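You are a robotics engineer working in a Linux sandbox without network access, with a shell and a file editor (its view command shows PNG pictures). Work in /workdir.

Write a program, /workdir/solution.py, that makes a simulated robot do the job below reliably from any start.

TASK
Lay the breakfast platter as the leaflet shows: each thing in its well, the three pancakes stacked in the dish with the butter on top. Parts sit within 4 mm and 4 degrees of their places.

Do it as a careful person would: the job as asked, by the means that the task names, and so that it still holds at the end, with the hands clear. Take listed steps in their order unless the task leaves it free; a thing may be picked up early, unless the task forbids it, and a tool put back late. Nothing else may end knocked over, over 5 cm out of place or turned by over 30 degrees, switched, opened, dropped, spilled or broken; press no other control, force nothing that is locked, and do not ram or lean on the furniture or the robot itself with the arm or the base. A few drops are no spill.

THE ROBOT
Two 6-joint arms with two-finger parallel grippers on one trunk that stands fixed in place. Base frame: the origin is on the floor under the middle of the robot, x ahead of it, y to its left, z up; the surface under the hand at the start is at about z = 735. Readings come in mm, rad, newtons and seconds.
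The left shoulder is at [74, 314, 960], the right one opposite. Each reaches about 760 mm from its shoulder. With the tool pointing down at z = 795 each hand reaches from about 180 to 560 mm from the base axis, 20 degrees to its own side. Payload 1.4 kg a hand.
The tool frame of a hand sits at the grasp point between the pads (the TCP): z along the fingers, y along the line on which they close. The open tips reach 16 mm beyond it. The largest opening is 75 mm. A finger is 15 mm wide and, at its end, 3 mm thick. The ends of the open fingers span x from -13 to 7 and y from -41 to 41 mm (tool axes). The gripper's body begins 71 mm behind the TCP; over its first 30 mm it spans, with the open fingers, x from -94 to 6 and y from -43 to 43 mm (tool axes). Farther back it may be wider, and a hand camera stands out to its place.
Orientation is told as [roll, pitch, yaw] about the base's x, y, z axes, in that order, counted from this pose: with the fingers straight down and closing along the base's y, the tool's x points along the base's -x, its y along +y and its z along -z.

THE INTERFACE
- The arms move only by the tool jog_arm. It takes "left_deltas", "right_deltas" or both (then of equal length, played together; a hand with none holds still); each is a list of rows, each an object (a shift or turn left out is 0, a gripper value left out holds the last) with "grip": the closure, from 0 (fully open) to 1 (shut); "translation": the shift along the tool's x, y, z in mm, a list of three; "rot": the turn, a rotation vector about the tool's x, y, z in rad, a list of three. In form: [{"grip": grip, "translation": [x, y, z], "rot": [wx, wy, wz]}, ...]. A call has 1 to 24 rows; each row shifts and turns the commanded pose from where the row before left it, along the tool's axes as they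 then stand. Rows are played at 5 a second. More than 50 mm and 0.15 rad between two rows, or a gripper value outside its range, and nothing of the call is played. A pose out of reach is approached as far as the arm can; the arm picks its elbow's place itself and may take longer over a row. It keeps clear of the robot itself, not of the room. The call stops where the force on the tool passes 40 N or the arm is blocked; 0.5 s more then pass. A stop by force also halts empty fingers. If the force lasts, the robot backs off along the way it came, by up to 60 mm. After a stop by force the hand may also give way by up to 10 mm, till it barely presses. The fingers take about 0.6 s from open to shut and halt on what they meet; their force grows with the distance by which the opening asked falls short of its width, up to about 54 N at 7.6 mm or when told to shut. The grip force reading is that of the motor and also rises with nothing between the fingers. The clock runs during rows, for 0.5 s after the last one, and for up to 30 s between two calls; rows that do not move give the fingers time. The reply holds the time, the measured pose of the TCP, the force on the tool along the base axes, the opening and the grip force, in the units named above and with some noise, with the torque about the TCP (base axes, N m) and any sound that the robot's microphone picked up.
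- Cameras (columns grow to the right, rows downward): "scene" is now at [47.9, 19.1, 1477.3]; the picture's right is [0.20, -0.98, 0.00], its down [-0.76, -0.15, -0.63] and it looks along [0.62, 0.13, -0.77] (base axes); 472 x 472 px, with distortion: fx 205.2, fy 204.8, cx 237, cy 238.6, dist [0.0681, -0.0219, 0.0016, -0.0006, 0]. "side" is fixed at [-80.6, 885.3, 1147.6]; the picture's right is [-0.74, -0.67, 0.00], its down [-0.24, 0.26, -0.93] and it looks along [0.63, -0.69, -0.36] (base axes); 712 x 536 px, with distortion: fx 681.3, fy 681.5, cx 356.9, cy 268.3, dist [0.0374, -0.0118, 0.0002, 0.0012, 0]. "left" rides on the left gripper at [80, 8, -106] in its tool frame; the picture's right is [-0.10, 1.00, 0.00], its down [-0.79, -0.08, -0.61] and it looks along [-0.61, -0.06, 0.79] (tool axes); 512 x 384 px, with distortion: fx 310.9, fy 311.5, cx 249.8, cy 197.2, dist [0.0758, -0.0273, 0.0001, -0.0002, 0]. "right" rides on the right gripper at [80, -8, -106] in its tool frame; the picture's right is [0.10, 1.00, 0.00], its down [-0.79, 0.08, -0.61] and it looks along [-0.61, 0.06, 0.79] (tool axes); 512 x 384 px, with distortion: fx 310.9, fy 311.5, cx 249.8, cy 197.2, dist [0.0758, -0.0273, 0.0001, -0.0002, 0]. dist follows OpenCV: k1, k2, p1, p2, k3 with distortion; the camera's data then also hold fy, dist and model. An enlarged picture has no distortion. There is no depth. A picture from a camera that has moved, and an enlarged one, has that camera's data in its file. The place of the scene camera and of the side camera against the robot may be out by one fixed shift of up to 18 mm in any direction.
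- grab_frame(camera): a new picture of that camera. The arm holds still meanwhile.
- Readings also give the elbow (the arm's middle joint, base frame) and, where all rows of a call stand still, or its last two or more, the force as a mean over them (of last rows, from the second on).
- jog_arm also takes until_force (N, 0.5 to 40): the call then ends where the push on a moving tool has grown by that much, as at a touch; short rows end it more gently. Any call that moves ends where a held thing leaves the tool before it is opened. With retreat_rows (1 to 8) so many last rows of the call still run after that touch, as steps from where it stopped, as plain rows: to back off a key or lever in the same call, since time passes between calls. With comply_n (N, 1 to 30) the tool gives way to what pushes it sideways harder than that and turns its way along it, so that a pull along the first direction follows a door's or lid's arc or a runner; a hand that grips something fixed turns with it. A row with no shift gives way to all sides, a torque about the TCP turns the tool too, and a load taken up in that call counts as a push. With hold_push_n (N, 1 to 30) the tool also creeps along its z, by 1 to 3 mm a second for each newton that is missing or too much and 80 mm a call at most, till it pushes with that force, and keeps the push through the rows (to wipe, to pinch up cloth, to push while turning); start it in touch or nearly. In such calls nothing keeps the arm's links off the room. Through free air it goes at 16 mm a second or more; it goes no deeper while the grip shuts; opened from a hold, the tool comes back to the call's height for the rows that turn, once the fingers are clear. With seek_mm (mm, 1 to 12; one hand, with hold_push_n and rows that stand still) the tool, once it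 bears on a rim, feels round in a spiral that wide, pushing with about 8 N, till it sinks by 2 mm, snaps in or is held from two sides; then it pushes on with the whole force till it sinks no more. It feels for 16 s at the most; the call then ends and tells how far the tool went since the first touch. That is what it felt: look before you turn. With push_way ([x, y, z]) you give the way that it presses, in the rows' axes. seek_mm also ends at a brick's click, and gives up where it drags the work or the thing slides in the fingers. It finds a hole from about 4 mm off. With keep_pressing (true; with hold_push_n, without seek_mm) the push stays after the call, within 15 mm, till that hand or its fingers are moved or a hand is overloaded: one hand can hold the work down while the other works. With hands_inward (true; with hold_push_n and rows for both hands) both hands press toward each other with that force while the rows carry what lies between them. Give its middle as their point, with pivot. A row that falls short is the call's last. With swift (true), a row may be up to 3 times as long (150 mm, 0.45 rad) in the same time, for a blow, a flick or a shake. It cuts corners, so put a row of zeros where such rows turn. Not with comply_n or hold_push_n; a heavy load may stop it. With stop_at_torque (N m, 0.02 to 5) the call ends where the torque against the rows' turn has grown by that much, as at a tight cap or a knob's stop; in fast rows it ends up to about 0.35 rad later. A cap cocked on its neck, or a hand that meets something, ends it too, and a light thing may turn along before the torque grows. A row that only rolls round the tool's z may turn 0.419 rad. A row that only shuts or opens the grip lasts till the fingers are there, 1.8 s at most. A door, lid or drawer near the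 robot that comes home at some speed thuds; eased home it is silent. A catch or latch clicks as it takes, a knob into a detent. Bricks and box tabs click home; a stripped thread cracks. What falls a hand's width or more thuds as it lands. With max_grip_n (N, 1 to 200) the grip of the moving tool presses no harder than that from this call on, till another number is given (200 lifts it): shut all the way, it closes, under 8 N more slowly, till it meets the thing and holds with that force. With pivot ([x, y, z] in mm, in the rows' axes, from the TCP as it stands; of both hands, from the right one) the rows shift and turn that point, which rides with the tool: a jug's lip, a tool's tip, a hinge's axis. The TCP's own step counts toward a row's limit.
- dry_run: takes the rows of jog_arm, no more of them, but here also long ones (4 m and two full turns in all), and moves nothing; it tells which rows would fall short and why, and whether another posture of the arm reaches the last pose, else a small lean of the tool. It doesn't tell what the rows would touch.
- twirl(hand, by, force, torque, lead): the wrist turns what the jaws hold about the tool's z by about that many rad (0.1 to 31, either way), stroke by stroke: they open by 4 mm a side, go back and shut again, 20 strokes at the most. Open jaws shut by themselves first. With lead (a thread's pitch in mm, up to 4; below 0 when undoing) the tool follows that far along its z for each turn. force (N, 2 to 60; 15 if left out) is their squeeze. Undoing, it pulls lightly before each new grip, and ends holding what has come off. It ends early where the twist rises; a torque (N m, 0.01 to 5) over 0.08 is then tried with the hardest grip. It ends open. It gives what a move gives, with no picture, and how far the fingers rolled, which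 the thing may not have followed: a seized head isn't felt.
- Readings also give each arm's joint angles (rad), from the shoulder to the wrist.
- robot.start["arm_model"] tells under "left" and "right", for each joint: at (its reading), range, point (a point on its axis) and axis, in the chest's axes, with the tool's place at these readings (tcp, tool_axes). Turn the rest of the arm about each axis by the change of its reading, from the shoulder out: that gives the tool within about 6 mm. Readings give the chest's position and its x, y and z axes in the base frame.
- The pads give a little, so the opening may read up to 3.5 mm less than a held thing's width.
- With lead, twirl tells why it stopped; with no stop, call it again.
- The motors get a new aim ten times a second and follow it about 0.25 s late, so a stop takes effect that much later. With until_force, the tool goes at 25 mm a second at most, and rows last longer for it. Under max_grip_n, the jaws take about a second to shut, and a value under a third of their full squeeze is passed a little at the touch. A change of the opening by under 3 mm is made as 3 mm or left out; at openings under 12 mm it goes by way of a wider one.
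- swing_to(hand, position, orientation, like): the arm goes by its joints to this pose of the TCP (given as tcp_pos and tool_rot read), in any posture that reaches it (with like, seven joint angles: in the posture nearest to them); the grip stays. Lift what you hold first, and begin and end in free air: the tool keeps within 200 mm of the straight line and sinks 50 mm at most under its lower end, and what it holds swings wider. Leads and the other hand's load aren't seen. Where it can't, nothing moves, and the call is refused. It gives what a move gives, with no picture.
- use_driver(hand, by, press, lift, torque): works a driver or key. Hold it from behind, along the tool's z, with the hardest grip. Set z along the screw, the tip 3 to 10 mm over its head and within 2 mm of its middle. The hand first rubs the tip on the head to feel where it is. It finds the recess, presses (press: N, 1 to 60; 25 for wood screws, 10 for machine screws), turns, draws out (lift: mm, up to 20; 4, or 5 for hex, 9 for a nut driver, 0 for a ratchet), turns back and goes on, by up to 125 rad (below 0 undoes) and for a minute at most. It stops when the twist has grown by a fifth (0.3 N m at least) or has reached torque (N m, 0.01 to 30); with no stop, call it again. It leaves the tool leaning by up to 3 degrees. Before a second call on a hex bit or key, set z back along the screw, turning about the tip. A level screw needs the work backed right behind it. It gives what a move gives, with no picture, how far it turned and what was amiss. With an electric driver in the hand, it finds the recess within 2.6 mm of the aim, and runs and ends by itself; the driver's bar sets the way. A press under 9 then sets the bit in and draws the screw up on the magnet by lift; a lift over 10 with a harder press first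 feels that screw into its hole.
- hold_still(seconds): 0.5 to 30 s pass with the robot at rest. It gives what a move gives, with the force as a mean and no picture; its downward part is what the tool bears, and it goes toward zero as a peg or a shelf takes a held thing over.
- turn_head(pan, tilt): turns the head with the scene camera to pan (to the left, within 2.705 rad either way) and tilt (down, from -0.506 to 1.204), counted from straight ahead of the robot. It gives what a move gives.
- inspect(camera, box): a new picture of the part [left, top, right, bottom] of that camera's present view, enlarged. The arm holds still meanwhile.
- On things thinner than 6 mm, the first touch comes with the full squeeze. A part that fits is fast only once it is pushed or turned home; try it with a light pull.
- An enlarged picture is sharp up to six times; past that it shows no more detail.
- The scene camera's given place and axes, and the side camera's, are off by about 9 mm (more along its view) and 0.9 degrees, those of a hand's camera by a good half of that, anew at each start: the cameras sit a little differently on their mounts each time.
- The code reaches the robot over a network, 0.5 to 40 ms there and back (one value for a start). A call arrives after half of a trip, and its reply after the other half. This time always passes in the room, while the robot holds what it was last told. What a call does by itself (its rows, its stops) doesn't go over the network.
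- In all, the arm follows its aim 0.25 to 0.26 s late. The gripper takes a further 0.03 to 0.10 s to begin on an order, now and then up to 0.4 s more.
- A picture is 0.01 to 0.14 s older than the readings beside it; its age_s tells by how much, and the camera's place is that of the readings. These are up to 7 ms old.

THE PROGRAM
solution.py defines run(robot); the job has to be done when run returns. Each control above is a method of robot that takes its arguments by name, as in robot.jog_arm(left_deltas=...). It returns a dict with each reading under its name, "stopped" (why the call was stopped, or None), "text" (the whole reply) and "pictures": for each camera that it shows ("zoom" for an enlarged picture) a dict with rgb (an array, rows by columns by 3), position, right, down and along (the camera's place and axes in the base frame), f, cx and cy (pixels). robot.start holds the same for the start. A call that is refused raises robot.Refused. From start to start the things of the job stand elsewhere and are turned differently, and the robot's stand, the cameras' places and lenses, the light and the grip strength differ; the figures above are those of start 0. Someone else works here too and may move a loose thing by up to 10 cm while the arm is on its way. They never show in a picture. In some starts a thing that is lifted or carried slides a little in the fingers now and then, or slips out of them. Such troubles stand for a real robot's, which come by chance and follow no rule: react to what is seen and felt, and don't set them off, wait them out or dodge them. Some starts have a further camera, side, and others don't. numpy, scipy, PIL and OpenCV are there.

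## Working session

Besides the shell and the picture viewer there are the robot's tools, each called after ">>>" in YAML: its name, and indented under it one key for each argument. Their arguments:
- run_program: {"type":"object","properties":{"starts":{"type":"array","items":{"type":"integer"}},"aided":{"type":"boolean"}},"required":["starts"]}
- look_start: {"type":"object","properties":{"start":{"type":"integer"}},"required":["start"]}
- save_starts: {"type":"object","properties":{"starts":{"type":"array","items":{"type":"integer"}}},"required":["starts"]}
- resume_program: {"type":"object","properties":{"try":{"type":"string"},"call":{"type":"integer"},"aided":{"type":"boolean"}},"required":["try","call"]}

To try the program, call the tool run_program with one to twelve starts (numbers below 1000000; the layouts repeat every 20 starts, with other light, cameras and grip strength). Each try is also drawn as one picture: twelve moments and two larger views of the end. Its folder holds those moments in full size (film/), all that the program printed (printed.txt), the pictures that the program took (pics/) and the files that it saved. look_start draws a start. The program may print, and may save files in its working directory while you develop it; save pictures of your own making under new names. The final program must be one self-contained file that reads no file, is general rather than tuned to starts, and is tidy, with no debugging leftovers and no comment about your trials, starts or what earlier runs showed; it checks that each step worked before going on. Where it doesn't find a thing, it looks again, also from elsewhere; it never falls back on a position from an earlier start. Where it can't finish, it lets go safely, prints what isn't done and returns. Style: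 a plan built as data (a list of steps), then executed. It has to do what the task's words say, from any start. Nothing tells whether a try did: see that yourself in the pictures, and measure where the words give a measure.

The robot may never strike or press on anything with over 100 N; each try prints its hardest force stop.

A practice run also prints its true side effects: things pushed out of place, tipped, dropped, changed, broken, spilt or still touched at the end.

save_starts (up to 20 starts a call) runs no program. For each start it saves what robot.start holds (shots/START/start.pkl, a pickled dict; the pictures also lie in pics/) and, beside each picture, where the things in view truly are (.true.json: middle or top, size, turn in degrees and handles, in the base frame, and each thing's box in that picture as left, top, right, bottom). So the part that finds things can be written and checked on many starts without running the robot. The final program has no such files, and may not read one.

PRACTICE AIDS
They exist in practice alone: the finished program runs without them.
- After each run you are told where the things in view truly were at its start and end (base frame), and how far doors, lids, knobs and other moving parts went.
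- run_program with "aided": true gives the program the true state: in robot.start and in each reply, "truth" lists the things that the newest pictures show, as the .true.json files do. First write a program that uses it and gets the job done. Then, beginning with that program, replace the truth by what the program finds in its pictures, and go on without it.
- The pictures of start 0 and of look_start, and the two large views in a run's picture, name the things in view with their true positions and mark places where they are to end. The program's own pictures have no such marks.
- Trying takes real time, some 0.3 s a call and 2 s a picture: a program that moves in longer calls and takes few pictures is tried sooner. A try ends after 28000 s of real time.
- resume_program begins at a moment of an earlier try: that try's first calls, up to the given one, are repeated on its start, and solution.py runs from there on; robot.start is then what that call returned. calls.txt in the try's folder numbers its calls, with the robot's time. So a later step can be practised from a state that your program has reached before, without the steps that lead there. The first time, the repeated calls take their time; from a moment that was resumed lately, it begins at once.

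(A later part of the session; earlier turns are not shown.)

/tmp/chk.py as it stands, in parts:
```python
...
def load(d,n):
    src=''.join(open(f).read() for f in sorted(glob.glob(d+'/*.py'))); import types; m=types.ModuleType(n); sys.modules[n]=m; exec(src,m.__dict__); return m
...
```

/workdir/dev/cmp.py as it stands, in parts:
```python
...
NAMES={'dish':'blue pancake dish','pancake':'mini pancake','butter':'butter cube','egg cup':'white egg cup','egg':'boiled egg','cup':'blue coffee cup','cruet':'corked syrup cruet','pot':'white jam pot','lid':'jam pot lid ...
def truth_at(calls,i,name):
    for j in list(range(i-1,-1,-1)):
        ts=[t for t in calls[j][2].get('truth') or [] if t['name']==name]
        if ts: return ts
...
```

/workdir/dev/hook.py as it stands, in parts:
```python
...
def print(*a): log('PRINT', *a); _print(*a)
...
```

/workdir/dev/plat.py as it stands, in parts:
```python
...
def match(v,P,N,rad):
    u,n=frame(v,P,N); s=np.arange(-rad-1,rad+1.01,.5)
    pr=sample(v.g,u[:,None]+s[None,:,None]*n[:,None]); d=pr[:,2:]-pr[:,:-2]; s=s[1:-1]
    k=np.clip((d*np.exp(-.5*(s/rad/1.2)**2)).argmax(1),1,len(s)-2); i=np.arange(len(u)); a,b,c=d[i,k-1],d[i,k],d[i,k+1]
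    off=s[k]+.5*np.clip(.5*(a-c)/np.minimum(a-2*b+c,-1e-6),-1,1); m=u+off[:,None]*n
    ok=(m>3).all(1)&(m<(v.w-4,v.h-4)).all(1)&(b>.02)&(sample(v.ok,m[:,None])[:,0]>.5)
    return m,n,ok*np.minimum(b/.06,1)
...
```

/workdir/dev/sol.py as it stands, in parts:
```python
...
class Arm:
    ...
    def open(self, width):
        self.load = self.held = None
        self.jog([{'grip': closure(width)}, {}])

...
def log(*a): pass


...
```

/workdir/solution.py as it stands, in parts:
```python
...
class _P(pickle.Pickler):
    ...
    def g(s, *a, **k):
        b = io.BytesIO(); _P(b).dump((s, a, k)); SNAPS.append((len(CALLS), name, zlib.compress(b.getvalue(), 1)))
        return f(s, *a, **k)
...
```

```bash
cd /workdir/dev; cat src/g_world.py
```

```text
# ---------------------------------------------------------------- the table and what lies on it

CELL = 2.
GRID_CENTRE, GRID_HALF = np.array([480., 0.]), np.array([420., 860.])
GRID = np.dstack(np.meshgrid(*(c + np.arange(-h, h + 1, CELL) for c, h in zip(GRID_CENTRE, GRID_HALF)), indexing='ij'))
RING_ON_BOARD = (117, -80, 7)
SHAPES['slab'] = Shape(bar(-100, 155, 880, 0, 60, ''))     # the plate on which the arms stand
SLAB_CENTRE = np.array([0., 0., 835.])


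def cells(points):
    """Flat indices into a height map."""
    ij = np.clip(((points[..., :2] - GRID[0, 0]) / CELL + .5).astype(np.int32), 0, np.array(GRID.shape[:2], np.int32) - 1)
    return ij[..., 0] * GRID.shape[1] + ij[..., 1]


def disc(radius):
    n = int(round(radius / CELL))
    return (np.hypot(*np.mgrid[-n:n + 1, -n:n + 1]) <= n + .3).astype(np.uint8)


def grid_in(T):
    return (GRID - T[:2, 3]) @ rot_z(heading(T))[:2, :2]


def beyond_rectangle(points, half, corner):
    """How far points lie outside a rectangle with round corners; negative inside."""
    over = np.abs(points) - half + corner
    return np.linalg.norm(np.maximum(over, 0), axis=-1) + np.minimum(over.max(-1), 0) - corner


def raise_to(heights, points):
    np.maximum.at(heights.reshape(-1), cells(points), points[:, 2])


def likeness(tone, colour):
    """How well tones, taken against the wood's, agree with a colour: 0 to 1."""
    mean, spread = np.array(COLOURS[colour], np.float32)
    return 1 / (1 + (((tone - mean) / spread) ** 2).sum(-1) / 6) ** 3


def wood_tone(view, platter):
    uv = view.project(apply(platter, np.insert(np.mgrid[-100:101:8., -165:166:8.].reshape(2, -1).T, 2, 0, axis=1)))
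    tone = sample(view.tone, uv)
    return np.median(tone[view.contains(uv) & wooden(tone)], 0)


@dataclass(eq=False)
class Thing:
    kind: str
    pose: np.ndarray = None     # None while it is lost
    seat: np.ndarray = None     # its place in the platter's frame
    views: list = field(default_factory=list)       # pictures of it where it now lies
    last_seen: np.ndarray = None
    mirages: list = field(default_factory=list)     # where the head's camera has seemed to show it since it was last held

    @property
    def shape(self):
        return SHAPES[self.kind]

    def lose(self):
        self.last_seen, self.pose, self.views = self.pose[:3, 3], None, []

    def triangles(self):
        return apply(self.pose, self.shape.vertices)[self.shape.faces]

    def points(self):
        return apply(self.pose, np.vstack([self.shape.points, self.shape.vertices]))


class World:
    """Everything seen so far, in a frame in which the platter is level."""

    def __init__(self, platter):
        self.platter, self.boards, self.fixtures, self.things = platter, [], [], []
        self.slab = Thing('slab', pose(p=SLAB_CENTRE))
        self.failures = []                                              # hands and tool poses at which a move went wrong
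        self.wood = {}                                                  # the wood's tone in each camera
        self.leaflet = np.zeros(GRID.shape[:2], np.float32)             # heights
        self.clutter = np.zeros(GRID.shape[:2], bool)                   # where something unknown may stand
        self.level()

    def level(self):
        """Rebuild the height map of the table, the boards and the platter."""
        ground = np.full(GRID.shape[:2], TABLE, np.float32)
        for board in self.boards:
            ground[beyond_rectangle(grid_in(board), BOARD_HALF, 15) < 0] = BOARD_TOP
        local = grid_in(self.platter)
        ground[beyond_rectangle(local, PLATTER_HALF, 20) < 0] = PLATTER_TOP
        for x, y, r in ROUND_WELLS.values():
            ground[np.linalg.norm(local - (x, y), axis=-1) < r] = PLATTER_TOP - WELL_DEPTH
        for x, y, a, b in SLOTS.values():
            ground[(np.abs(local - (x, y)) < (a, b)).all(-1)] = PLATTER_TOP - WELL_DEPTH
        for fixture in self.fixtures:
            raise_to(ground, fixture.points())
        self.ground, self.sunken = ground, (beyond_rectangle(local, PLATTER_HALF, 20) < -3).reshape(-1)
        front = np.mean([board[0, 3] - BOARD_HALF[0] for board in self.boards] or [self.platter[0, 3] - 170])
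        self.on_table = (GRID[..., 0] > max(front, 190)).reshape(-1)

    def others(self, thing=None):
        return [other for other in self.things if other is not thing and other.pose is not None]

    def upon(self, thing):
        """The things that lie on a thing."""
        if thing.pose is None:
            return []
        bottom = thing.points()[:, 2].min()
        return [other for other in self.others(thing) if other.points()[:, 2].min() > bottom + 3
                and np.linalg.norm((other.pose - thing.pose)[:2, 3]) < min(.7 * thing.shape.radius, 30)]

    def heights(self, *without):
        heights = self.ground.copy()
        for other in self.others():
            if other not in without:
                raise_to(heights, other.points())
        return cv2.morphologyEx(heights, cv2.MORPH_CLOSE, np.ones((2, 2), np.uint8))

    def hiding(self, eye, centre, radius, without=None):
        """The triangles of whatever may stand between an eye and a ball."""
        way = unit(centre - eye)
        near = [other for other in self.others(without)
                if np.linalg.norm(np.cross(other.pose[:3, 3] - eye, way)) < radius + other.shape.radius]
        return [other.triangles() for other in near + [self.slab]]

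    def tones(self, view, uv=None):
        return (view.tone if uv is None else sample(view.tone, uv)) - self.wood[view.camera]

    def find_boards(self, view):
        tone, covered, _ = plan_view(view, self.tones(view), BOARD_TOP, GRID_CENTRE, GRID_HALF, CELL)
        evidence = (likeness(tone, 'green') - likeness(tone, 'wood')) * covered
        self.boards = []
        for side in (1, -1):
            best, n = (0,), 105
            for yaw in np.arange(-12, 12.1, 1.) * DEG:
                local = np.mgrid[-n:n + 1, -n:n + 1].transpose(1, 2, 0) * CELL @ rot_z(yaw)[:2, :2]
                beyond = (np.abs(local) - BOARD_HALF).max(-1)
                template = (np.clip(-beyond, -1, 1) * (beyond < 16)).astype(np.float32)
                score = cv2.filter2D(evidence, -1, template) * (side * grid_in(self.platter)[..., 1] > 200)
                if score.max() > best[0]:
                    best = (score.max(), pose(rot_z(yaw), (*GRID.reshape(-1, 2)[score.argmax()], BOARD_TOP)))
            if best[0] > 4000:
                self.boards.append(best[1])
                if side > 0:
                    self.fixtures = [Thing('ring', best[1] @ pose(p=RING_ON_BOARD))]
        self.level()

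    def find_leaflet(self, view):
        """The leaflet leans back from its lower edge, which is where paper begins behind the platter."""
        tone, covered, points = plan_view(view, self.tones(view), TABLE, self.platter[:2, 3] + (290, 0), (170, 340), CELL)
        paper = ((tone[..., 1] > -.08) & (tone[..., 2] < -.26) & covered).astype(np.uint8)
        paper = cv2.morphologyEx(paper, cv2.MORPH_OPEN, np.ones((2, 9), np.uint8))
        front = points[paper.argmax(0), np.arange(paper.shape[1]), :2][paper.any(0)]
        best = (60, None)
        for yaw in np.arange(-30, 30.1, .5) * DEG:
            local = front @ rot_z(yaw)[:2, :2]
            agree = np.abs(local[:, :1] - local[:, 0]) < 2.5
            row = agree[agree.sum(1).argmax()] if len(front) else agree
            if row.sum() > best[0]:
                best = (row.sum(), pose(rot_z(yaw), (*front[row].mean(0), TABLE)))
        edge = best[1] if best[1] is not None else self.platter @ pose(p=(170, 0, 0))
        local = grid_in(edge)
        within = (local[..., 0] > -2) & (np.abs(local[..., 1]) < 240)
        self.leaflet = np.where(within, TABLE + np.minimum(8 + 1.5 * local[..., 0], 270), 0).astype(np.float32)
        self.leaflet_edge = edge

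    def find_clutter(self, view):
        """Mark sharp outlines that belong to nothing known."""
        tone, covered, _ = plan_view(view, self.tones(view), TABLE, GRID_CENTRE, GRID_HALF, CELL)
        steep = np.linalg.norm(np.stack(np.gradient(tone, axis=(0, 1)), -1) * CONTRAST[:, None], axis=-2)
        odd = ((steep * (.6, 1)).max(-1) > .07) | (likeness(tone, 'wood') < .03) | ~covered
        known = (self.ground > TABLE).astype(np.uint8)
        for thing in self.others():
            known.reshape(-1)[cells(view.on_plane(view.project(thing.points()), TABLE))] = 1
        odd &= (cv2.dilate(known, disc(18)) == 0) & (GRID[..., 0] > 260) & (np.abs(grid_in(self.platter)[..., 1]) > 340)
        odd &= cv2.erode(self.on_table.reshape(odd.shape).astype(np.uint8), disc(20)) > 0
        self.clutter = cv2.morphologyEx(odd.astype(np.uint8), cv2.MORPH_CLOSE, disc(16)) > 0

    # -- measuring things

    def resting(self, thing):
        """A prior that makes a thing touch what is under it, and lie flat where that is flat."""
        heights = self.heights(thing, *self.upon(thing))
        floor, bumps = cv2.erode(heights, disc(4)).reshape(-1), cv2.dilate(heights, disc(2)).reshape(-1)

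        def prior(T):
            points = apply(T, thing.shape.points[:1500])
            under = cells(points)
            gap = np.clip(0, (points[:, 2] - bumps[under]).min(), (points[:, 2] - floor[under]).min())
            firm = 1 / (1.2 + (points[:, 2] - floor[under]).min() - (points[:, 2] - bumps[under]).min())
            up = T[2, :3]
            faces = np.vstack([np.eye(3), -np.eye(3)]) if thing.kind in BOXES else np.array([UP, -UP, unit(up * (1, 1, 0))])
            lean = np.cross(T[:3, :3] @ faces[(faces @ up).argmax()], UP)
            flat = bumps[under].max() - floor[under].min() < 1 and np.linalg.norm(lean) < .35
            stiff = 0 if thing.kind == 'egg' else 1 / DEG if flat else .2 / DEG if thing.kind in RIVALS else .04 / DEG
            return np.diag([0, 0, firm, stiff, stiff, 0]), np.r_[0, 0, -gap * firm, stiff * lean]
        return prior

    def near_seat(self, thing, T):
        return thing.seat is not None and np.linalg.norm((self.platter @ thing.seat - T)[:3, 3]) < 15

    def mark_wells(self, view):
        """Keep the rims of the wells and slots from being taken for the outlines of things."""
        view.taken = np.zeros(view.rgb.shape[:2], np.uint8)
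        for rim in RIMS:
            rim = apply(self.platter, rim)
            uv = view.project(rim)
            width = int(2 + 1.2 / view.mm_per_pixel(rim).mean())
            for a, b in zip(uv, np.roll(uv, 1, 0)):
                if view.contains(np.array([a, b]), -60).all():
                    cv2.line(view.taken, *(tuple(int(round(x)) for x in end) for end in (a, b)), 1, width)

    def fit(self, thing, T, views, reaches, prior, shape=None, fussy=1.):
        """Fit a thing's outline, and grade it by outline and colours; `fussy` tells how much the colours count."""
        shape = shape or thing.shape
        hiding = {view: view.blockers + self.hiding(view.pose[:3, 3], T[:3, 3], shape.radius, thing) for view in views}

        def edges_of(T, view):
            points, along, keys, share = outline(shape, T, view, hiding[view])
            shown = (points[:, 2] > PLATTER_TOP) | ~self.sunken[cells(points)]
            if len(points):
                shown &= keys.any(1) | (sample(view.taken, view.project(points)) == 0)
            return points[shown], along[shown], keys[shown], share
        fit = fit_edges(T, views, edges_of, reaches, prior)
        points, colours = apply(fit.pose, shape.points[:400]), shape.colours[shape.point_face[:400]]
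        grades = []
        for view, match in zip(views, fit.match):
            seen = view.sees(points, hiding[view] + [apply(fit.pose, shape.vertices)[shape.faces]])
            tone = self.tones(view, view.project(points))
            likes = [likeness(tone[seen & (colours == c)], c) for c in set(colours)]
            weights = [min(len(like), 4 if c == 'steel' else 12) for c, like in zip(set(colours), likes)]
            colour = sum(w * like.mean() for w, like in zip(weights, likes) if w) / max(sum(weights), 1)
            fit.colour += colour / len(views)
            grades.append(match * min(1., colour / fussy / (.45 if view.camera == 'scene' else .22)))
        fit.grade = float(np.dot(grades, fit.sight) / max(sum(fit.sight), .3))
        return fit

    def unexplained(self, view, without=None):
        """The pixels that show the table's working area, less the things known there."""
        small = np.dstack(np.meshgrid(*(np.arange(0, n, 4.) for n in view.size)))
        spots = view.on_plane(small, PLATTER_TOP + 5)
        local = np.abs(apply(inverse(self.platter), spots) - (60, 0, 0))
        inside = (local[..., 0] < 270) & (local[..., 1] < 600) & (self.leaflet.reshape(-1)[cells(spots)] < TABLE + 60)
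        inside[inside] = view.sees(spots[inside], view.blockers + [self.slab.triangles()])
        mask = cv2.resize(inside.astype(np.uint8), tuple(view.size), interpolation=cv2.INTER_NEAREST)
        for other in self.others(without):
            uv = view.project(apply(other.pose, other.shape.vertices))
            if view.contains(uv).any():
                cv2.fillConvexPoly(mask, cv2.convexHull(uv.astype(np.int32)), 0)
        return mask

    def candidates(self, thing, view, near=None, count=7):
        """Spots on the table where the picture suggests this thing."""
        tone, colour = self.tones(view), LOOKS[thing.kind][0]
        like = likeness(tone, colour)
        if colour != 'shell':
            like /= like + likeness(tone, 'wood') + likeness(tone, 'green') + .1
        like *= self.unexplained(view, thing)
        z = BOARD_TOP + min(thing.shape.height / 2, 20)
        score, covered, points = plan_view(view, like, z, GRID_CENTRE, GRID_HALF, 2 * CELL)
        blur = {'dish': 28, 'lid': 4, 'butter': 6, 'fork': 8, 'spoon': 8}.get(thing.kind, 11)
        score = cv2.GaussianBlur(score * covered, (0, 0), blur / (2 * CELL))
        if near is not None:
            score *= np.linalg.norm(points[..., :2] - near[:2], axis=-1) < 160
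        if thing.kind == 'egg':
            score[score < .12] = 0
            score[score > 0] = score[score > 0] ** .5 * roundness(view, points[score > 0], 23)
        peaks = np.flatnonzero((score == cv2.dilate(score, disc(8))) & (score > .2 * score.max()) & (score > .02))
        return points.reshape(-1, 3)[peaks[np.argsort(-score.reshape(-1)[peaks])[:count]]]

    def guesses(self, thing, view, spot, attitudes, count=3):
        """The poses near a spot at which the thing's colours and outline roughly agree with the picture."""
        shape, eye = thing.shape, view.pose[:3, 3]
        floor = cv2.erode(self.heights(thing, *self.upon(thing)), disc(6)).reshape(-1)
        frame = aligning(UP, unit(spot - eye))
        play, distance = int(6 + shape.radius / 4) * 2, np.linalg.norm(spot - eye)
        n = int(shape.radius * 1.6 + play)
        patch = spot + np.insert(np.mgrid[-n:n + 1, -n:n + 1].transpose(1, 2, 0), 2, 0, axis=-1) @ frame.T
        tone = self.tones(view, view.project(patch))
        slope_a, slope_b = np.gradient(tone * CONTRAST, axis=(0, 1))
        energy = (slope_a ** 2 + slope_b ** 2).sum(-1)
        doubled = np.dstack([(slope_a ** 2 - slope_b ** 2).sum(-1), 2 * (slope_a * slope_b).sum(-1)]) / (energy + .002)[..., None]
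        doubled = cv2.GaussianBlur(doubled, (0, 0), 1.5).reshape(-1, 2)
        names = sorted(set(shape.colours))
        likes = np.array([cv2.GaussianBlur(likeness(tone, c), (0, 0), 1).ravel() for c in names])
        steps = np.mgrid[-play:play + 1:2, -play:play + 1:2].reshape(2, -1).T
        own, colours = shape.points[:260], shape.colours[shape.point_face[:260]]

        def to_patch(points):
            d = (points - eye) @ frame
            return d[:, :2] / d[:, 2:] * distance

        def indices(points):
            ij = np.clip(np.round(to_patch(points)).astype(int) + n + steps[:, None], 0, 2 * n)
            return ij[..., 0] * (2 * n + 1) + ij[..., 1]

        def settle(T, through):
            """T slid along a camera ray until it rests."""
            for _ in range(2):
                points = apply(T, own)
                T = shifted(T, -through / through[2] * (points[:, 2] - floor[cells(points)]).min())
            return T

        found = []
        for R in attitudes:
            key = own[(colours == LOOKS[thing.kind][0]) & (shape.normals[shape.point_face[:260]] @ R.T @ frame[:, 2] < 0)]
            T = settle(pose(R, spot - R @ (key.mean(0) if len(key) else np.zeros(3))), frame[:, 2])
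            seen = view.sees(apply(T, own), [apply(T, shape.vertices)[shape.faces]])
            points, along = outline(shape, T, view, count=70)[:2]
            if seen.sum() < 10 or len(points) < 10:
                continue
            angle = 2 * np.arctan2(*(to_patch(points + along) - to_patch(points)).T[::-1])
            edge = -(doubled[indices(points)] * np.c_[np.cos(angle), np.sin(angle)]).sum(-1).mean(1)
            score = 2 * edge + likes[np.searchsorted(names, colours[seen]), indices(apply(T, own[seen]))].mean(1)
            step = frame[:, :2] @ steps[score.argmax()] * np.linalg.norm(T[:3, 3] - eye) / distance
            found.append((score.max(), settle(shifted(T, step), frame[:, 2])))
        return [T for _, T in sorted(found, key=lambda pair: -pair[0])[:count]]

    def possible(self, thing, T, view):
        """Whether a thing can have a pose: not within the leaflet, nor where the head's camera was mistaken before."""
        points = apply(T, thing.shape.points[:200])
        under = cells(points)
        in_leaflet = (self.leaflet.reshape(-1)[under] > points[:, 2] + 10) & (self.ground.reshape(-1)[under] == TABLE)
        mirage = view.camera == 'scene' and any(np.linalg.norm(place - T[:3, 3]) < 11 for place in thing.mirages)
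        return in_leaflet.mean() < .3 and not mirage

    def is_rival(self, thing, fit, view):
        """Whether what was taken for the fork is rather the spoon, or the other way round."""
        starts = (fit.pose, pose(rot_z(heading(fit.pose)), fit.pose[:3, 3])) if thing.kind in RIVALS else ()
        return any(self.fit(thing, T, [view], (3, 2, 1.5, 1), self.resting(thing), SHAPES[RIVALS[thing.kind]]).match[0] > fit.match[0]
                   for T in starts)

    def search(self, thing, view, near=None):
        """The best fit of a lost thing anywhere in a picture, or near a point; None if there is none."""
        best, merit, prior, reaches = None, -np.inf, self.resting(thing), (4, 3, 2, 1.5, 1)
        spots = self.candidates(thing, view, near)
        for attitudes, handicap in zip(LOOKS[thing.kind][1:], (0, .2)):
            for spot in spots:
                for T in self.guesses(thing, view, spot, attitudes):
                    fit = self.fit(thing, T, [view], reaches, prior)
                    if fit.merit - handicap > merit and self.possible(thing, fit.pose, view) and not self.is_rival(thing, fit, view):
                        best, merit = fit, fit.merit - handicap
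                if best and best.grade > SURE:
                    break
            if best and best.grade > LIKELY:
                break
        return best

    def locate(self, thing, view):
        """The best fit where a thing is thought to be; failing that, leaning there; failing that, nearby."""
        T, prior, reaches = thing.pose, self.resting(thing), (6, 4, 3, 2, 1.5, 1)
        fit = self.fit(thing, T, [view], reaches, prior, fussy=.4)
        if self.near_seat(thing, T):
            fit = best_of([fit, self.fit_seated(thing, T, [view])])
        if fit.grade < LIKELY:
            foot = T[:3, 3] - thing.shape.height / 2 * UP
            leaning = [twisted(T, np.r_[2 * UP, turn_of(R)], foot) for R in tilts((9, 6))]
            fit = best_of([fit] + [self.fit(thing, T, [view], reaches, prior, fussy=.4) for T in leaning])
        other = self.search(thing, view, T[:3, 3]) if fit.grade < LIKELY else None
        return other if other is not None and other.grade > FOUND and other.merit > fit.merit + .1 else fit

    def fit_seated(self, thing, T, views, off=np.eye(4)):
        """The best fit of a thing that has the height and the lean of its place, or of a pose that is off by so much."""
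        seat, stiff = self.platter @ thing.seat @ off, 0 if thing.kind == 'egg' else 5 / DEG

        def prior(T):
            lean = np.cross(T[:3, :3] @ seat[2, :3], UP)
            return np.diag([0, 0, 2, stiff, stiff, 0]), np.r_[0, 0, 2 * (seat - T)[2, 3], stiff * lean]
        upright = aligning(T[:3, :3] @ seat[2, :3], UP) @ T[:3, :3]
        starts = (pose(upright, seat[:3, 3]), pose(upright if stiff else T[:3, :3], np.r_[T[:2, 3], seat[2, 3]]))
        return best_of(self.fit(thing, start, views, (3, 2, 1.5, 1, 1), prior, fussy=.4) for start in starts)

    def refine(self, thing, T, views):
        """The best fit to several pictures among the poses that look much like T."""
        fit = partial(self.fit, thing, views=views, prior=self.resting(thing), fussy=1. if thing.pose is None else .4)
        if thing.kind == 'cup':
            body = fit(T, reaches=(5, 3, 2, 1.5), shape=SHAPES['bare cup']).pose
            known = (T if thing.pose is None else thing.pose)[:3, :3]
            starts = [self.turned_to_handle(thing, pose(aligning(known[:, 2], body[:3, 2]) @ known, body[:3, 3]), views)]
        else:
            rough = [fit(T @ pose(R), reaches=(5, 3, 2)) for R in FLAT + LOOKALIKES.get(thing.kind, [])]
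            starts = [start.pose for start in sorted(rough, key=lambda fit: -fit.merit)[:3]]
        best = best_of(fit(start, reaches=(2, 1.5, 1, 1)) for start in starts)
        best.pose = usual_way_up(thing.kind, best.pose)
        if not self.near_seat(thing, best.pose):
            return best
        leans = best.pose[2, :3] @ thing.seat[2, :3] < np.cos(6 * DEG)
        options = [(best, .14 if leans else .35), (self.fit_seated(thing, best.pose, views), 0)]
        options += [(self.fit_seated(thing, best.pose, views, off), .15) for off in ON_SLOT_RIM if thing.kind in RIVALS]
        for o in options: log('  option', *o)
        return max(options, key=lambda option: option[0].merit - option[1])[0]

    def confirms(self, thing, view):
        """Whether a picture shows a thing just where it is thought to be, or hides that spot."""
        fit = self.fit(thing, thing.pose, [view], (4, 3, 2, 1.5, 1), lambda T: hold_level(T, thing.pose), fussy=.6)
        change = twist_between(thing.pose, fit.pose, thing.pose[:3, 3])
        log('confirm', thing, fit, change[:3], change[5] / DEG)
        still = np.linalg.norm(change[:3]) < 2.5 and abs(change[5]) * thing.shape.radius < 3
        return fit.sight[0] < .3 or (fit.grade > FOUND and still)

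    def turned_to_handle(self, cup, T, views):
        """A cup's pose, turned about its axis until its handle covers most blue beside its body."""
        angles = np.arange(-180, 180, 1.5) * DEG
        turned = T @ pose(rot_z(angles))
        loop = apply(turned, cup.shape.points[np.hypot(*cup.shape.points[:, :2].T) > 31][:60])
        evidence = .05 * np.exp(-(angles / .2) ** 2) * (cup.pose is not None)
        for view in views:
            eye, body = view.pose[:3, 3], apply(T, SHAPES['bare cup'].vertices * 1.04)[SHAPES['bare cup'].faces]
            beside = view.sees(loop, view.blockers + self.hiding(eye, T[:3, 3], cup.shape.radius, cup))
            beside[beside] = unhidden(eye, loop[beside], [body], -100)
            tone = self.tones(view, view.project(loop))
            blue = likeness(tone, 'blue')
            blue /= blue + sum(likeness(tone, colour) for colour in ('wood', 'green', 'white')) + .01
            evidence += ((blue - .4) * beside).mean(1)
        return turned[cv2.GaussianBlur(evidence, (0, 0), 1).argmax()]

    def move_platter(self, T):
        """Take over a new level pose of the platter; what stands on it goes along."""
        T = pose(rot_z(heading(T)), (*T[:2, 3], PLATTER_TOP))
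        for thing in self.others():
            if self.on_platter(thing.pose):
                thing.pose, thing.views = T @ inverse(self.platter) @ thing.pose, []
        self.platter = T
        self.level()

    def on_platter(self, T, margin=0.):
        return beyond_rectangle(apply(inverse(self.platter), T[:3, 3])[:2], PLATTER_HALF, 20) < margin


RIVALS = {'fork': 'spoon', 'spoon': 'fork'}
ON_SLOT_RIM = [pose(rot_x(side * 15 * DEG), (0, side * 1.3, 2.2)) for side in (-1, 1)]     # a handle with one edge on the rim
SURE, LIKELY, FOUND = .88, .75, .5      # grades of a fit
LEAST_GRADE = {'egg': .68}              # from near by; the wood's grain can pass for a faint egg


def hold_level(T, goal):
    """Equations that let T slide and spin, but keep the height and the lean of a goal."""
    weights = np.array([.1, .1, 2, 2 / DEG, 2 / DEG, .2 / DEG])
    return np.diag(weights), weights * twist_between(T, goal, T[:3, 3])


def usual_way_up(kind, T):
    """Of the poses that look the same, the one that is most like the thing's pose on the platter."""
    if kind == 'napkin':
        turns = [flip @ rot_z(a) for flip in (np.eye(3), rot_x(np.pi)) for a in around(360)]
        return T @ pose(max(turns, key=lambda R: (T[0, :3] @ R[:, 2]) - T[2, :3] @ R[:, 0]))
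    return T @ pose(rot_x(np.pi)) if kind in ('pancake', 'butter') and T[2, 2] < 0 else T


def roundness(view, centres, radius):
    """How much of the outline of a ball at each of these centres shows in the picture."""
    scale = 1 / np.median(view.mm_per_pixel(centres)) if len(centres) else 1
    slope_v, slope_u = np.gradient(view.tone * CONTRAST, axis=(0, 1))
    energy = (slope_u ** 2 + slope_v ** 2).sum(-1)
    doubled = np.dstack([(slope_u ** 2 - slope_v ** 2).sum(-1), 2 * (slope_u * slope_v).sum(-1)]) / (energy + .0008 / scale ** 2)[..., None]
    doubled = cv2.GaussianBlur(doubled * (cv2.dilate(view.taken, disc(4)) == 0)[..., None], (0, 0), 2 * scale)
    way = unit(centres - view.pose[:3, 3])
    first = unit(np.cross(way, (0, 1, 0)))
    a = around(24)[:, None]
    uv = view.project(centres[:, None] + radius * (np.cos(a) * first[:, None] + np.sin(a) * np.cross(way, first)[:, None]))
    out = unit(uv - uv.mean(1, keepdims=True))
    weights = np.stack([out[..., 0] ** 2 - out[..., 1] ** 2, 2 * out[..., 0] * out[..., 1]], -1)
    parts = [(sample(doubled, uv[i:i + 30000]) * weights[i:i + 30000]).sum(-1).mean(1) for i in range(0, len(uv), 30000)]
    return np.maximum(np.concatenate(parts + [[]]), 0)
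```

```bash
cd /workdir/dev; cat judge.py; cat cmp.py | head -n 60; cat src/d_vision.py | sed -n '110,201p'
```

```text
"""python judge.py 019  -> true final errors for each start of a run (aided only) and troubles"""
import sys,glob,pickle,numpy as np,re
W={'blue pancake dish':(-40,0,758.5),'butter cube':(-40,0,830.4),'white egg cup':(62,-135,764),'boiled egg':(62,-135,800.5),'blue coffee cup':(-62,-150,774.4),'corked syrup cruet':(74,-42,790),'white jam pot':(74,40,765),'jam pot lid':(74,40,792.2),'rolled red napkin':(-20,146,761.3),'dessert fork':(-28,93,753),'egg spoon':(-28,-88,753)}
def errors(truth):
    P=[t for t in truth if t['name']=='breakfast platter'][0]; a=np.radians(P['yaw']+90); R=np.array([[np.cos(a),np.sin(a)],[-np.sin(a),np.cos(a)]])
    out=[]; pk=iter((763,787,811))
    for t in sorted(truth,key=lambda t:t['centre'][2]):
        n=t['name']
        if n=='mini pancake': w=(-40,0,next(pk,0))
        elif n in W: w=W[n]
        else: continue
        d=np.r_[R@(np.array(t['centre'][:2])-P['centre'][:2]),t['centre'][2]]-w
        y=t['yaw']-P['yaw']; per={'butter cube':90,'rolled red napkin':180,'dessert fork':360,'egg spoon':360,'blue coffee cup':360}.get(n)
        y=(y+per/2)%per-per/2 if per else 0
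        out.append((n.split()[-1] if 'egg cup' not in n else 'eggcup',d,y,t['tilt']))
    return out
if __name__=='__main__':
  for d in sorted(glob.glob(f'/workdir/runs/{sys.argv[1].replace("_","_start")}*')):
    try: start,calls=pickle.load(open(d+'/calls.pkl','rb'))
    except Exception as e: print(d,e); continue
    tr={}
    for n,k,r in calls:
        ts=r.get('truth') or []
        if ts:
            for nm in {t['name'] for t in ts}: tr[nm]=[t for t in ts if t['name']==nm]
    if not tr: continue
    e=errors(sum(tr.values(),[]))
    bad=[x for x in e if np.linalg.norm(x[1])>4 or abs(x[2])>4 or (x[3]>4 and x[0]!='napkin' and not (x[0]=='pancake' and x[3]>176))]
    print(d.split('/')[-1],len(calls),'OK' if not bad and len(e)==14 else 'BAD',' '.join('%s %.1f%s%s'%(n,np.linalg.norm(v),'/y%d'%y if y else '','/t%d'%t if t else '') for n,v,y,t in e))
"""python cmp.py 019 [limit] : measured poses against truth, in the platter's frame"""
from load import *
import re,collections
NAMES={'dish':'blue pancake dish','pancake':'mini pancake','butter':'butter cube','egg cup':'white egg cup','egg':'boiled egg','cup':'blue coffee cup','cruet':'corked syrup cruet','pot':'white jam pot','lid':'jam pot lid','napkin':'rolled red napkin','fork':'dessert fork','spoon':'egg spoon'}
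def truth_at(calls,i,name):
    for j in list(range(i-1,-1,-1)):
        ts=[t for t in calls[j][2].get('truth') or [] if t['name']==name]
        if ts: return ts
def local_truth(calls,i,kind):
    P=truth_at(calls,i,'breakfast platter')[0]; R=rot_z(np.radians(P['yaw']+90)); out=[]
    for t in truth_at(calls,i,NAMES[kind]):
        c=np.array(t['centre']); 
        if kind=='cup': c=c-10*np.array([np.cos(np.radians(t['yaw'])),np.sin(np.radians(t['yaw'])),0])
        out.append((R.T@(c-np.r_[P['centre'][:2],0]),t))
    return out
def rows(run):
    (start,calls),snaps=data(run); P=unpack(run,[b for i,n,b in snaps if n=='approach'][0])[0].world.platter
    for l in open(rundir(run)+'/log.txt'):
        m=re.match(r'\[(\d+)\] +(measure|held) (.*?) p\[(.*?)\] z\[(.*?)\] g(\S+) m(\S+)',l)
        if not m: continue
        i=int(m[1]); p=np.array(m[4].split(),float); z=np.array(m[5].split(),float)
        loc=P[:3,:3].T@(p-np.r_[P[:2,3],0]); c,t=min(local_truth(calls,i,m[3]),key=lambda x:np.linalg.norm(x[0]-loc))
        onp=abs(loc[1])<180
        yield i,m[2]+('+' if onp else ''),m[3],loc-c,np.degrees(np.arctan2(np.hypot(*z[:2]),z[2])),t['tilt'],float(m[6]),m[7].count(',')+1
if __name__=='__main__':
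    lim=float(sys.argv[2]) if len(sys.argv)>2 else 3; S=collections.defaultdict(list)
    for d in sorted(glob.glob(f'/workdir/runs/{sys.argv[1].replace("_","_start")}'+('' if '_' in sys.argv[1] else '*'))):
        run=d.split('/')[-1].replace('start','')
        for i,w,k,e,tilt,tt,g,n in rows(run):
            if np.linalg.norm(e)<8: S[k,w].append(e)
            if np.linalg.norm(e)>lim+2*(w[-1]!='+') or (k!='napkin' and abs(tilt-tt)>3.5): print(run,i,w,k,e.round(1),'tilt %.0f/%d g%.2f n%d'%(tilt,tt,g,n))
    for k in sorted({k for k,w in S}): print('%-8s'%k,' | '.join('%s n%d %s sd%s'%(w,len(S[k,w]),np.mean(S[k,w],0).round(1),np.std(S[k,w],0).round(1)) for w in ('held+','measure+') if S[k,w]))
    uv = view.project(points)
    step = view.project(points + .1 * across) - uv
    scale = np.linalg.norm(step, axis=1) / .1 + 1e-6
    tangent = unit(view.project(points + .1 * along) - uv)
    span = np.maximum(reach * scale, 1.5)
    pitch = np.maximum(span / 12, .5)
    s = np.arange(-16, 17) * pitch[:, None]
    line = uv[:, None] + s[..., None] * unit(step)[:, None]
    profile = sum(sample(view.tone, line + k * tangent[:, None]) for k in (-1.5, 0, 1.5)) / 3
    change, s, keyed = profile[:, 2:] - profile[:, :-2], s[:, 1:-1], keys.any(1)
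    strength = np.where(keyed[:, None], (change * keys[:, None]).sum(-1), np.linalg.norm(change * CONTRAST, axis=-1))
    peak = np.pad((strength[:, 1:-1] >= strength[:, :-2]) & (strength[:, 1:-1] > strength[:, 2:]), ((0, 0), (1, 1)))
    merit = peak * np.sqrt(np.maximum(strength, 0)) * np.exp(-.5 * (s / span[:, None]) ** 2)
    i, k = np.arange(len(uv)), np.clip(merit.argmax(1), 1, s.shape[1] - 2)
    a, b, c = strength[i, k - 1], strength[i, k], strength[i, k + 1]
    offset = s[i, k] + pitch * np.clip(.5 * (a - c) / np.minimum(a - 2 * b + c, -1e-6), -1, 1)
    uv = uv + offset[:, None] * unit(step)
    found = (merit.max(1) > 0) & view.contains(uv)
    if view.taken is not None:
        found &= keyed | (sample(view.taken, uv) == 0)
    return across, offset / scale, np.maximum(b, 0) * found


def clearness(strength):
    return np.clip((strength - .012) / .04, 0, 1)


@dataclass
class Fit:
    pose: np.ndarray
    information: np.ndarray     # inverse covariance of a twist about the pose's origin
    match: list                 # for each view, the share of the edges in sight that were found
    sight: list                 # for each view, the share of the edges that are in sight
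    closeness: float            # 1 if every edge lies exactly on the picture's
    contrast: float             # how strong the picture's edges are where the model's lie
    colour: float = 0.          # of a thing: how well its colours agree, 0 to 1
    grade: float = 0.           # of a thing: outline and colours together, 0 to 1

    @property
    def merit(self):
        return self.grade + .5 * self.closeness


def fit_edges(T, views, edges_of, reaches, prior=None):
    """Move T until the model's edges lie on those of the pictures.

    edges_of(T, view) gives (points, directions, keys, share in sight);
    prior(T) gives weighted rows (A, b) of further equations A x = b for the twist x.
    """
    shifts = np.zeros((len(views), 3))
    for reach in reaches:
        about, terms, sight = T[:3, 3], [], []
        for view, shift in zip(views, shifts):
            points, along, keys, share = edges_of(shifted(T, shift), view)
            sight.append(share)
            if len(points) < 6:
                terms.append((np.zeros((1, 6)), np.zeros(1), np.zeros(1), np.ones(1)))
                continue
            across, offset, strength = find_edges(view, points, along, keys, reach)
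            J = np.c_[across, np.cross(points - shift - about, across)]
            terms.append((J, offset + across @ shift, strength, view.mm_per_pixel(points)))
        A, b = prior(T) if prior else (np.zeros((0, 6)), np.zeros(0))
        x = np.zeros(6)
        for softness in (1, .5, .3, .3):
            H, g, parts = A.T @ A + np.diag([.003] * 3 + [4.] * 3), A.T @ b, []
            for view, shift, (J, offset, strength, pixel) in zip(views, shifts, terms):
                miss = (offset - J @ x - J[:, :3] @ shift) / (softness * reach + .3 * pixel)
                weighted = J.T * (clearness(strength) / (1 + miss ** 2) ** 2 / (.3 + .1 * reach + pixel) ** 2)
                Hv, gv = weighted @ J, weighted @ offset
                K = np.linalg.inv(Hv[:3, :3] + np.eye(3) / view.slack ** 2 * (len(views) > 1 or prior is not None or 1e6))
                H, g = H + Hv - Hv[:, :3] @ K @ Hv[:3], g + gv - Hv[:, :3] @ K @ gv[:3]
                parts.append((K, Hv, gv))
            x = np.linalg.solve(H, g)
            shifts = np.array([K @ (gv[:3] - Hv[:3] @ x) for K, Hv, gv in parts])
        T = twisted(T, x, about)
    misses = [(np.abs(offset - J @ x - J[:, :3] @ shift) / (.45 + .7 * pixel), strength)
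              for shift, (J, offset, strength, pixel) in zip(shifts, terms)]
    match = [np.mean(clearness(strength) * (miss < 1)) for miss, strength in misses]
    closeness = np.mean([np.mean(clearness(strength) / (1 + 16 * miss ** 2)) for miss, strength in misses])
    contrast = np.mean([np.mean(np.sqrt(strength) * np.exp(-1.5 * miss ** 2)) for miss, strength in misses])
    return Fit(T, H, match, sight, closeness, contrast)


def best_of(fits):
    return max(fits, key=lambda fit: fit.merit)


def pull_toward(T, goal, mm, rad):
    """Equations that keep T near a goal."""
    weights = np.repeat([1 / mm, 1 / rad], 3)
    return np.diag(weights), weights * twist_between(T, goal, T[:3, 3])
```

```bash
cd /workdir/dev; cat > op2.py <<'E'
"""free vs seated options against truth"""
from cmp import *
import os
from judge import W
for d in sorted(sum((glob.glob(f'/workdir/runs/{r}_*') for r in sys.argv[1:]),[])):
    if not os.path.exists(d+'/calls.pkl'): continue
    run=d.split('/')[-1].replace('start','')
    calls=pickle.load(open(d+'/calls.pkl','rb'))[1]; opts=[]
    for l in open(d+'/log.txt'):
        m=re.match(r'\[(\d+)\] +option p\[(.*?)\] z\[(.*?)\] g(\S+) m(\S+) s\S+ (\S+)',l)
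        if m: opts.append((np.array(m[2].split(),float),np.array(m[3].split(),float),float(m[4]),m[5],float(m[6]))); continue
        m=re.match(r'\[(\d+)\] +measure (.*?) p\[(.*?)\] z\[(.*?)\] g(\S+) m(\S+)',l)
        if m and len(opts)>=2:
            k=m[2]; i=int(m[1]); p=np.array(m[3].split(),float); o=opts[-4:] if k in('fork','spoon') else opts[-2:]
            free,seat=o[0],o[1]
            ts=truth_at(calls,i,NAMES[k]); t=min(ts,key=lambda t:abs(t['centre'][2]-p[2]))
            dz=t['centre'][2]-seat[0][2]; took=abs(p[2]-seat[0][2])>.2 or np.abs(np.array(m[4].split(),float)-seat[1]).max()>.005
            off=dz>1.4 or (k not in('napkin','pancake','egg') and t['tilt']>3)
            if k!='egg' and (off or (free[2]-seat[2]>.12 and abs(free[0][2]-seat[0][2])>1)): print(run,i,k,'TRUE-OFF' if off else 'seated  ','dz%.1f t%d'%(dz,t['tilt']),'free dz%.1f g%.2f/%.2f'%(free[0][2]-seat[0][2],free[2],seat[2]),free[3],'|',seat[3],'h',free[4],'-> free' if took else '-> seated','WRONG' if took!=off else '')
        if not l.split(']',1)[-1].strip().startswith('option'): opts=[]
E
python op2.py 024 025 2>&1 | cut -c1-170 | head -n 70
```

```text
024_0 542 spoon seated   dz0.1 t3 free dz-1.9 g0.86/0.65 0.86 | 0.65 h 0.35 -> seated 
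024_0 548 spoon seated   dz0.2 t3 free dz1.2 g0.91/0.59 0.93,0.94,0.87 | 0.57,0.74,0.46 h 0.35 -> free WRONG
024_0 570 spoon seated   dz0.1 t3 free dz-1.6 g0.97/0.81 0.97 | 0.81 h 0.35 -> seated 
024_13 570 napkin TRUE-OFF dz2.6 t2 free dz4.7 g0.91/0.61 0.91 | 0.61 h 0.35 -> free 
024_13 572 napkin TRUE-OFF dz2.5 t2 free dz2.6 g0.93/0.77 0.93 | 0.77 h 0.35 -> seated WRONG
024_13 574 napkin TRUE-OFF dz1.9 t2 free dz2.4 g0.90/0.62 0.92,0.87 | 0.68,0.56 h 0.35 -> free 
024_13 576 napkin TRUE-OFF dz1.6 t2 free dz2.3 g0.93/0.71 0.93,0.92,0.94 | 0.67,0.71,0.75 h 0.35 -> free 
024_4 392 pot TRUE-OFF dz3.0 t7 free dz2.4 g0.95/0.67 0.95 | 0.67 h 0.35 -> free 
024_4 396 pot TRUE-OFF dz2.3 t7 free dz1.7 g0.92/0.59 0.91,0.92 | 0.67,0.51 h 0.14 -> free 
024_4 398 pot TRUE-OFF dz2.1 t7 free dz1.4 g0.94/0.68 0.96,0.92,0.94 | 0.67,0.61,0.78 h 0.14 -> free 
024_4 602 spoon TRUE-OFF dz3.1 t15 free dz-2.0 g0.86/0.71 0.86 | 0.71 h 0.35 -> free 
024_4 605 spoon TRUE-OFF dz2.9 t15 free dz3.3 g0.75/0.60 0.86,0.68 | 0.68,0.55 h 0.14 -> free 
024_4 610 spoon TRUE-OFF dz2.9 t15 free dz3.3 g0.78/0.66 0.81,0.68,0.88 | 0.68,0.54,0.80 h 0.14 -> free 
024_4 630 spoon TRUE-OFF dz3.1 t16 free dz1.3 g0.76/0.78 0.76 | 0.78 h 0.35 -> seated WRONG
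024_4 633 spoon TRUE-OFF dz3.0 t16 free dz3.5 g0.90/0.68 0.92,0.89 | 0.68,0.68 h 0.14 -> free 
024_4 636 spoon TRUE-OFF dz2.9 t16 free dz3.4 g0.89/0.65 0.91,0.92,0.84 | 0.64,0.66,0.65 h 0.14 -> free 
024_7 578 cup TRUE-OFF dz11.6 t84 free dz4.7 g0.70/0.43 0.70 | 0.43 h 0.14 -> free 
024_7 581 cup TRUE-OFF dz11.5 t84 free dz7.7 g0.55/0.43 0.55 | 0.43 h 0.14 -> free 
024_7 584 cup TRUE-OFF dz11.6 t84 free dz4.2 g0.62/0.38 0.62 | 0.38 h 0.14 -> free 
024_7 587 cup TRUE-OFF dz11.6 t84 free dz7.5 g0.50/0.37 0.43,0.58 | 0.36,0.39 h 0.14 -> free 
024_7 589 cup TRUE-OFF dz11.7 t84 free dz4.6 g0.48/0.37 0.47,0.49,0.50 | 0.33,0.45,0.32 h 0.14 -> free 
025_10 486 spoon seated   dz0.1 t0 free dz5.3 g0.94/0.73 0.94 | 0.73 h 0.35 -> seated 
025_12 469 napkin TRUE-OFF dz2.7 t31 free dz6.9 g0.79/0.66 0.79 | 0.66 h 0.35 -> seated WRONG
025_12 472 napkin TRUE-OFF dz2.3 t31 free dz3.0 g0.87/0.54 0.76,0.93 | 0.56,0.52 h 0.35 -> free 
025_12 476 napkin TRUE-OFF dz1.9 t31 free dz2.5 g0.89/0.64 0.74,0.96,0.91 | 0.68,0.45,0.82 h 0.35 -> seated WRONG
025_12 570 spoon TRUE-OFF dz2.1 t15 free dz3.9 g0.84/0.73 0.84 | 0.73 h 0.35 -> seated WRONG
025_12 573 spoon TRUE-OFF dz1.9 t15 free dz2.7 g0.79/0.65 0.73,0.82 | 0.67,0.64 h 0.14 -> free 
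025_12 576 spoon TRUE-OFF dz1.7 t15 free dz2.4 g0.80/0.63 0.85,0.78,0.80 | 0.65,0.62,0.63 h 0.14 -> free 
025_12 601 spoon TRUE-OFF dz2.1 t15 free dz4.9 g0.90/0.68 0.90 | 0.68 h 0.14 -> free 
025_12 604 spoon TRUE-OFF dz1.9 t15 free dz2.6 g0.79/0.71 0.77,0.81 | 0.79,0.66 h 0.14 -> free 
025_12 607 spoon TRUE-OFF dz1.8 t15 free dz2.5 g0.77/0.70 0.85,0.72,0.76 | 0.78,0.62,0.72 h 0.14 -> free 
025_14 460 spoon TRUE-OFF dz0.1 t4 free dz2.5 g0.79/0.81 0.79 | 0.81 h 0.35 -> seated WRONG
025_14 463 spoon TRUE-OFF dz0.3 t4 free dz1.6 g0.89/0.85 0.85,0.93 | 0.84,0.86 h 0.35 -> seated WRONG
025_14 468 spoon TRUE-OFF dz0.4 t4 free dz1.8 g0.80/0.83 0.81,0.92,0.65 | 0.92,0.80,0.80 h 0.35 -> seated WRONG
025_7 364 cruet seated   dz0.2 t0 free dz-4.7 g0.88/0.72 0.88 | 0.72 h 0.35 -> seated 
025_8 187 pancake seated   dz0.1 t0 free dz2.4 g0.82/0.69 0.82 | 0.69 h 0.14 -> free WRONG
025_8 500 napkin seated   dz0.7 t2 free dz3.9 g0.85/0.60 0.85 | 0.60 h 0.35 -> seated 
025_8 552 spoon TRUE-OFF dz0.1 t4 free dz-1.1 g0.91/0.55 0.91 | 0.55 h 0.35 -> free 
025_8 555 spoon TRUE-OFF dz-0.1 t4 free dz1.2 g0.91/0.72 0.93,0.88 | 0.57,0.87 h 0.35 -> seated WRONG
025_8 560 spoon TRUE-OFF dz0.1 t4 free dz3.6 g0.89/0.63 0.89 | 0.63 h 0.35 -> free 
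025_8 588 spoon seated   dz0.1 t0 free dz4.1 g0.92/0.61 0.92 | 0.61 h 0.35 -> free WRONG
025_8 621 spoon seated   dz0.0 t0 free dz5.6 g0.84/0.68 0.84 | 0.68 h 0.35 -> seated 
```

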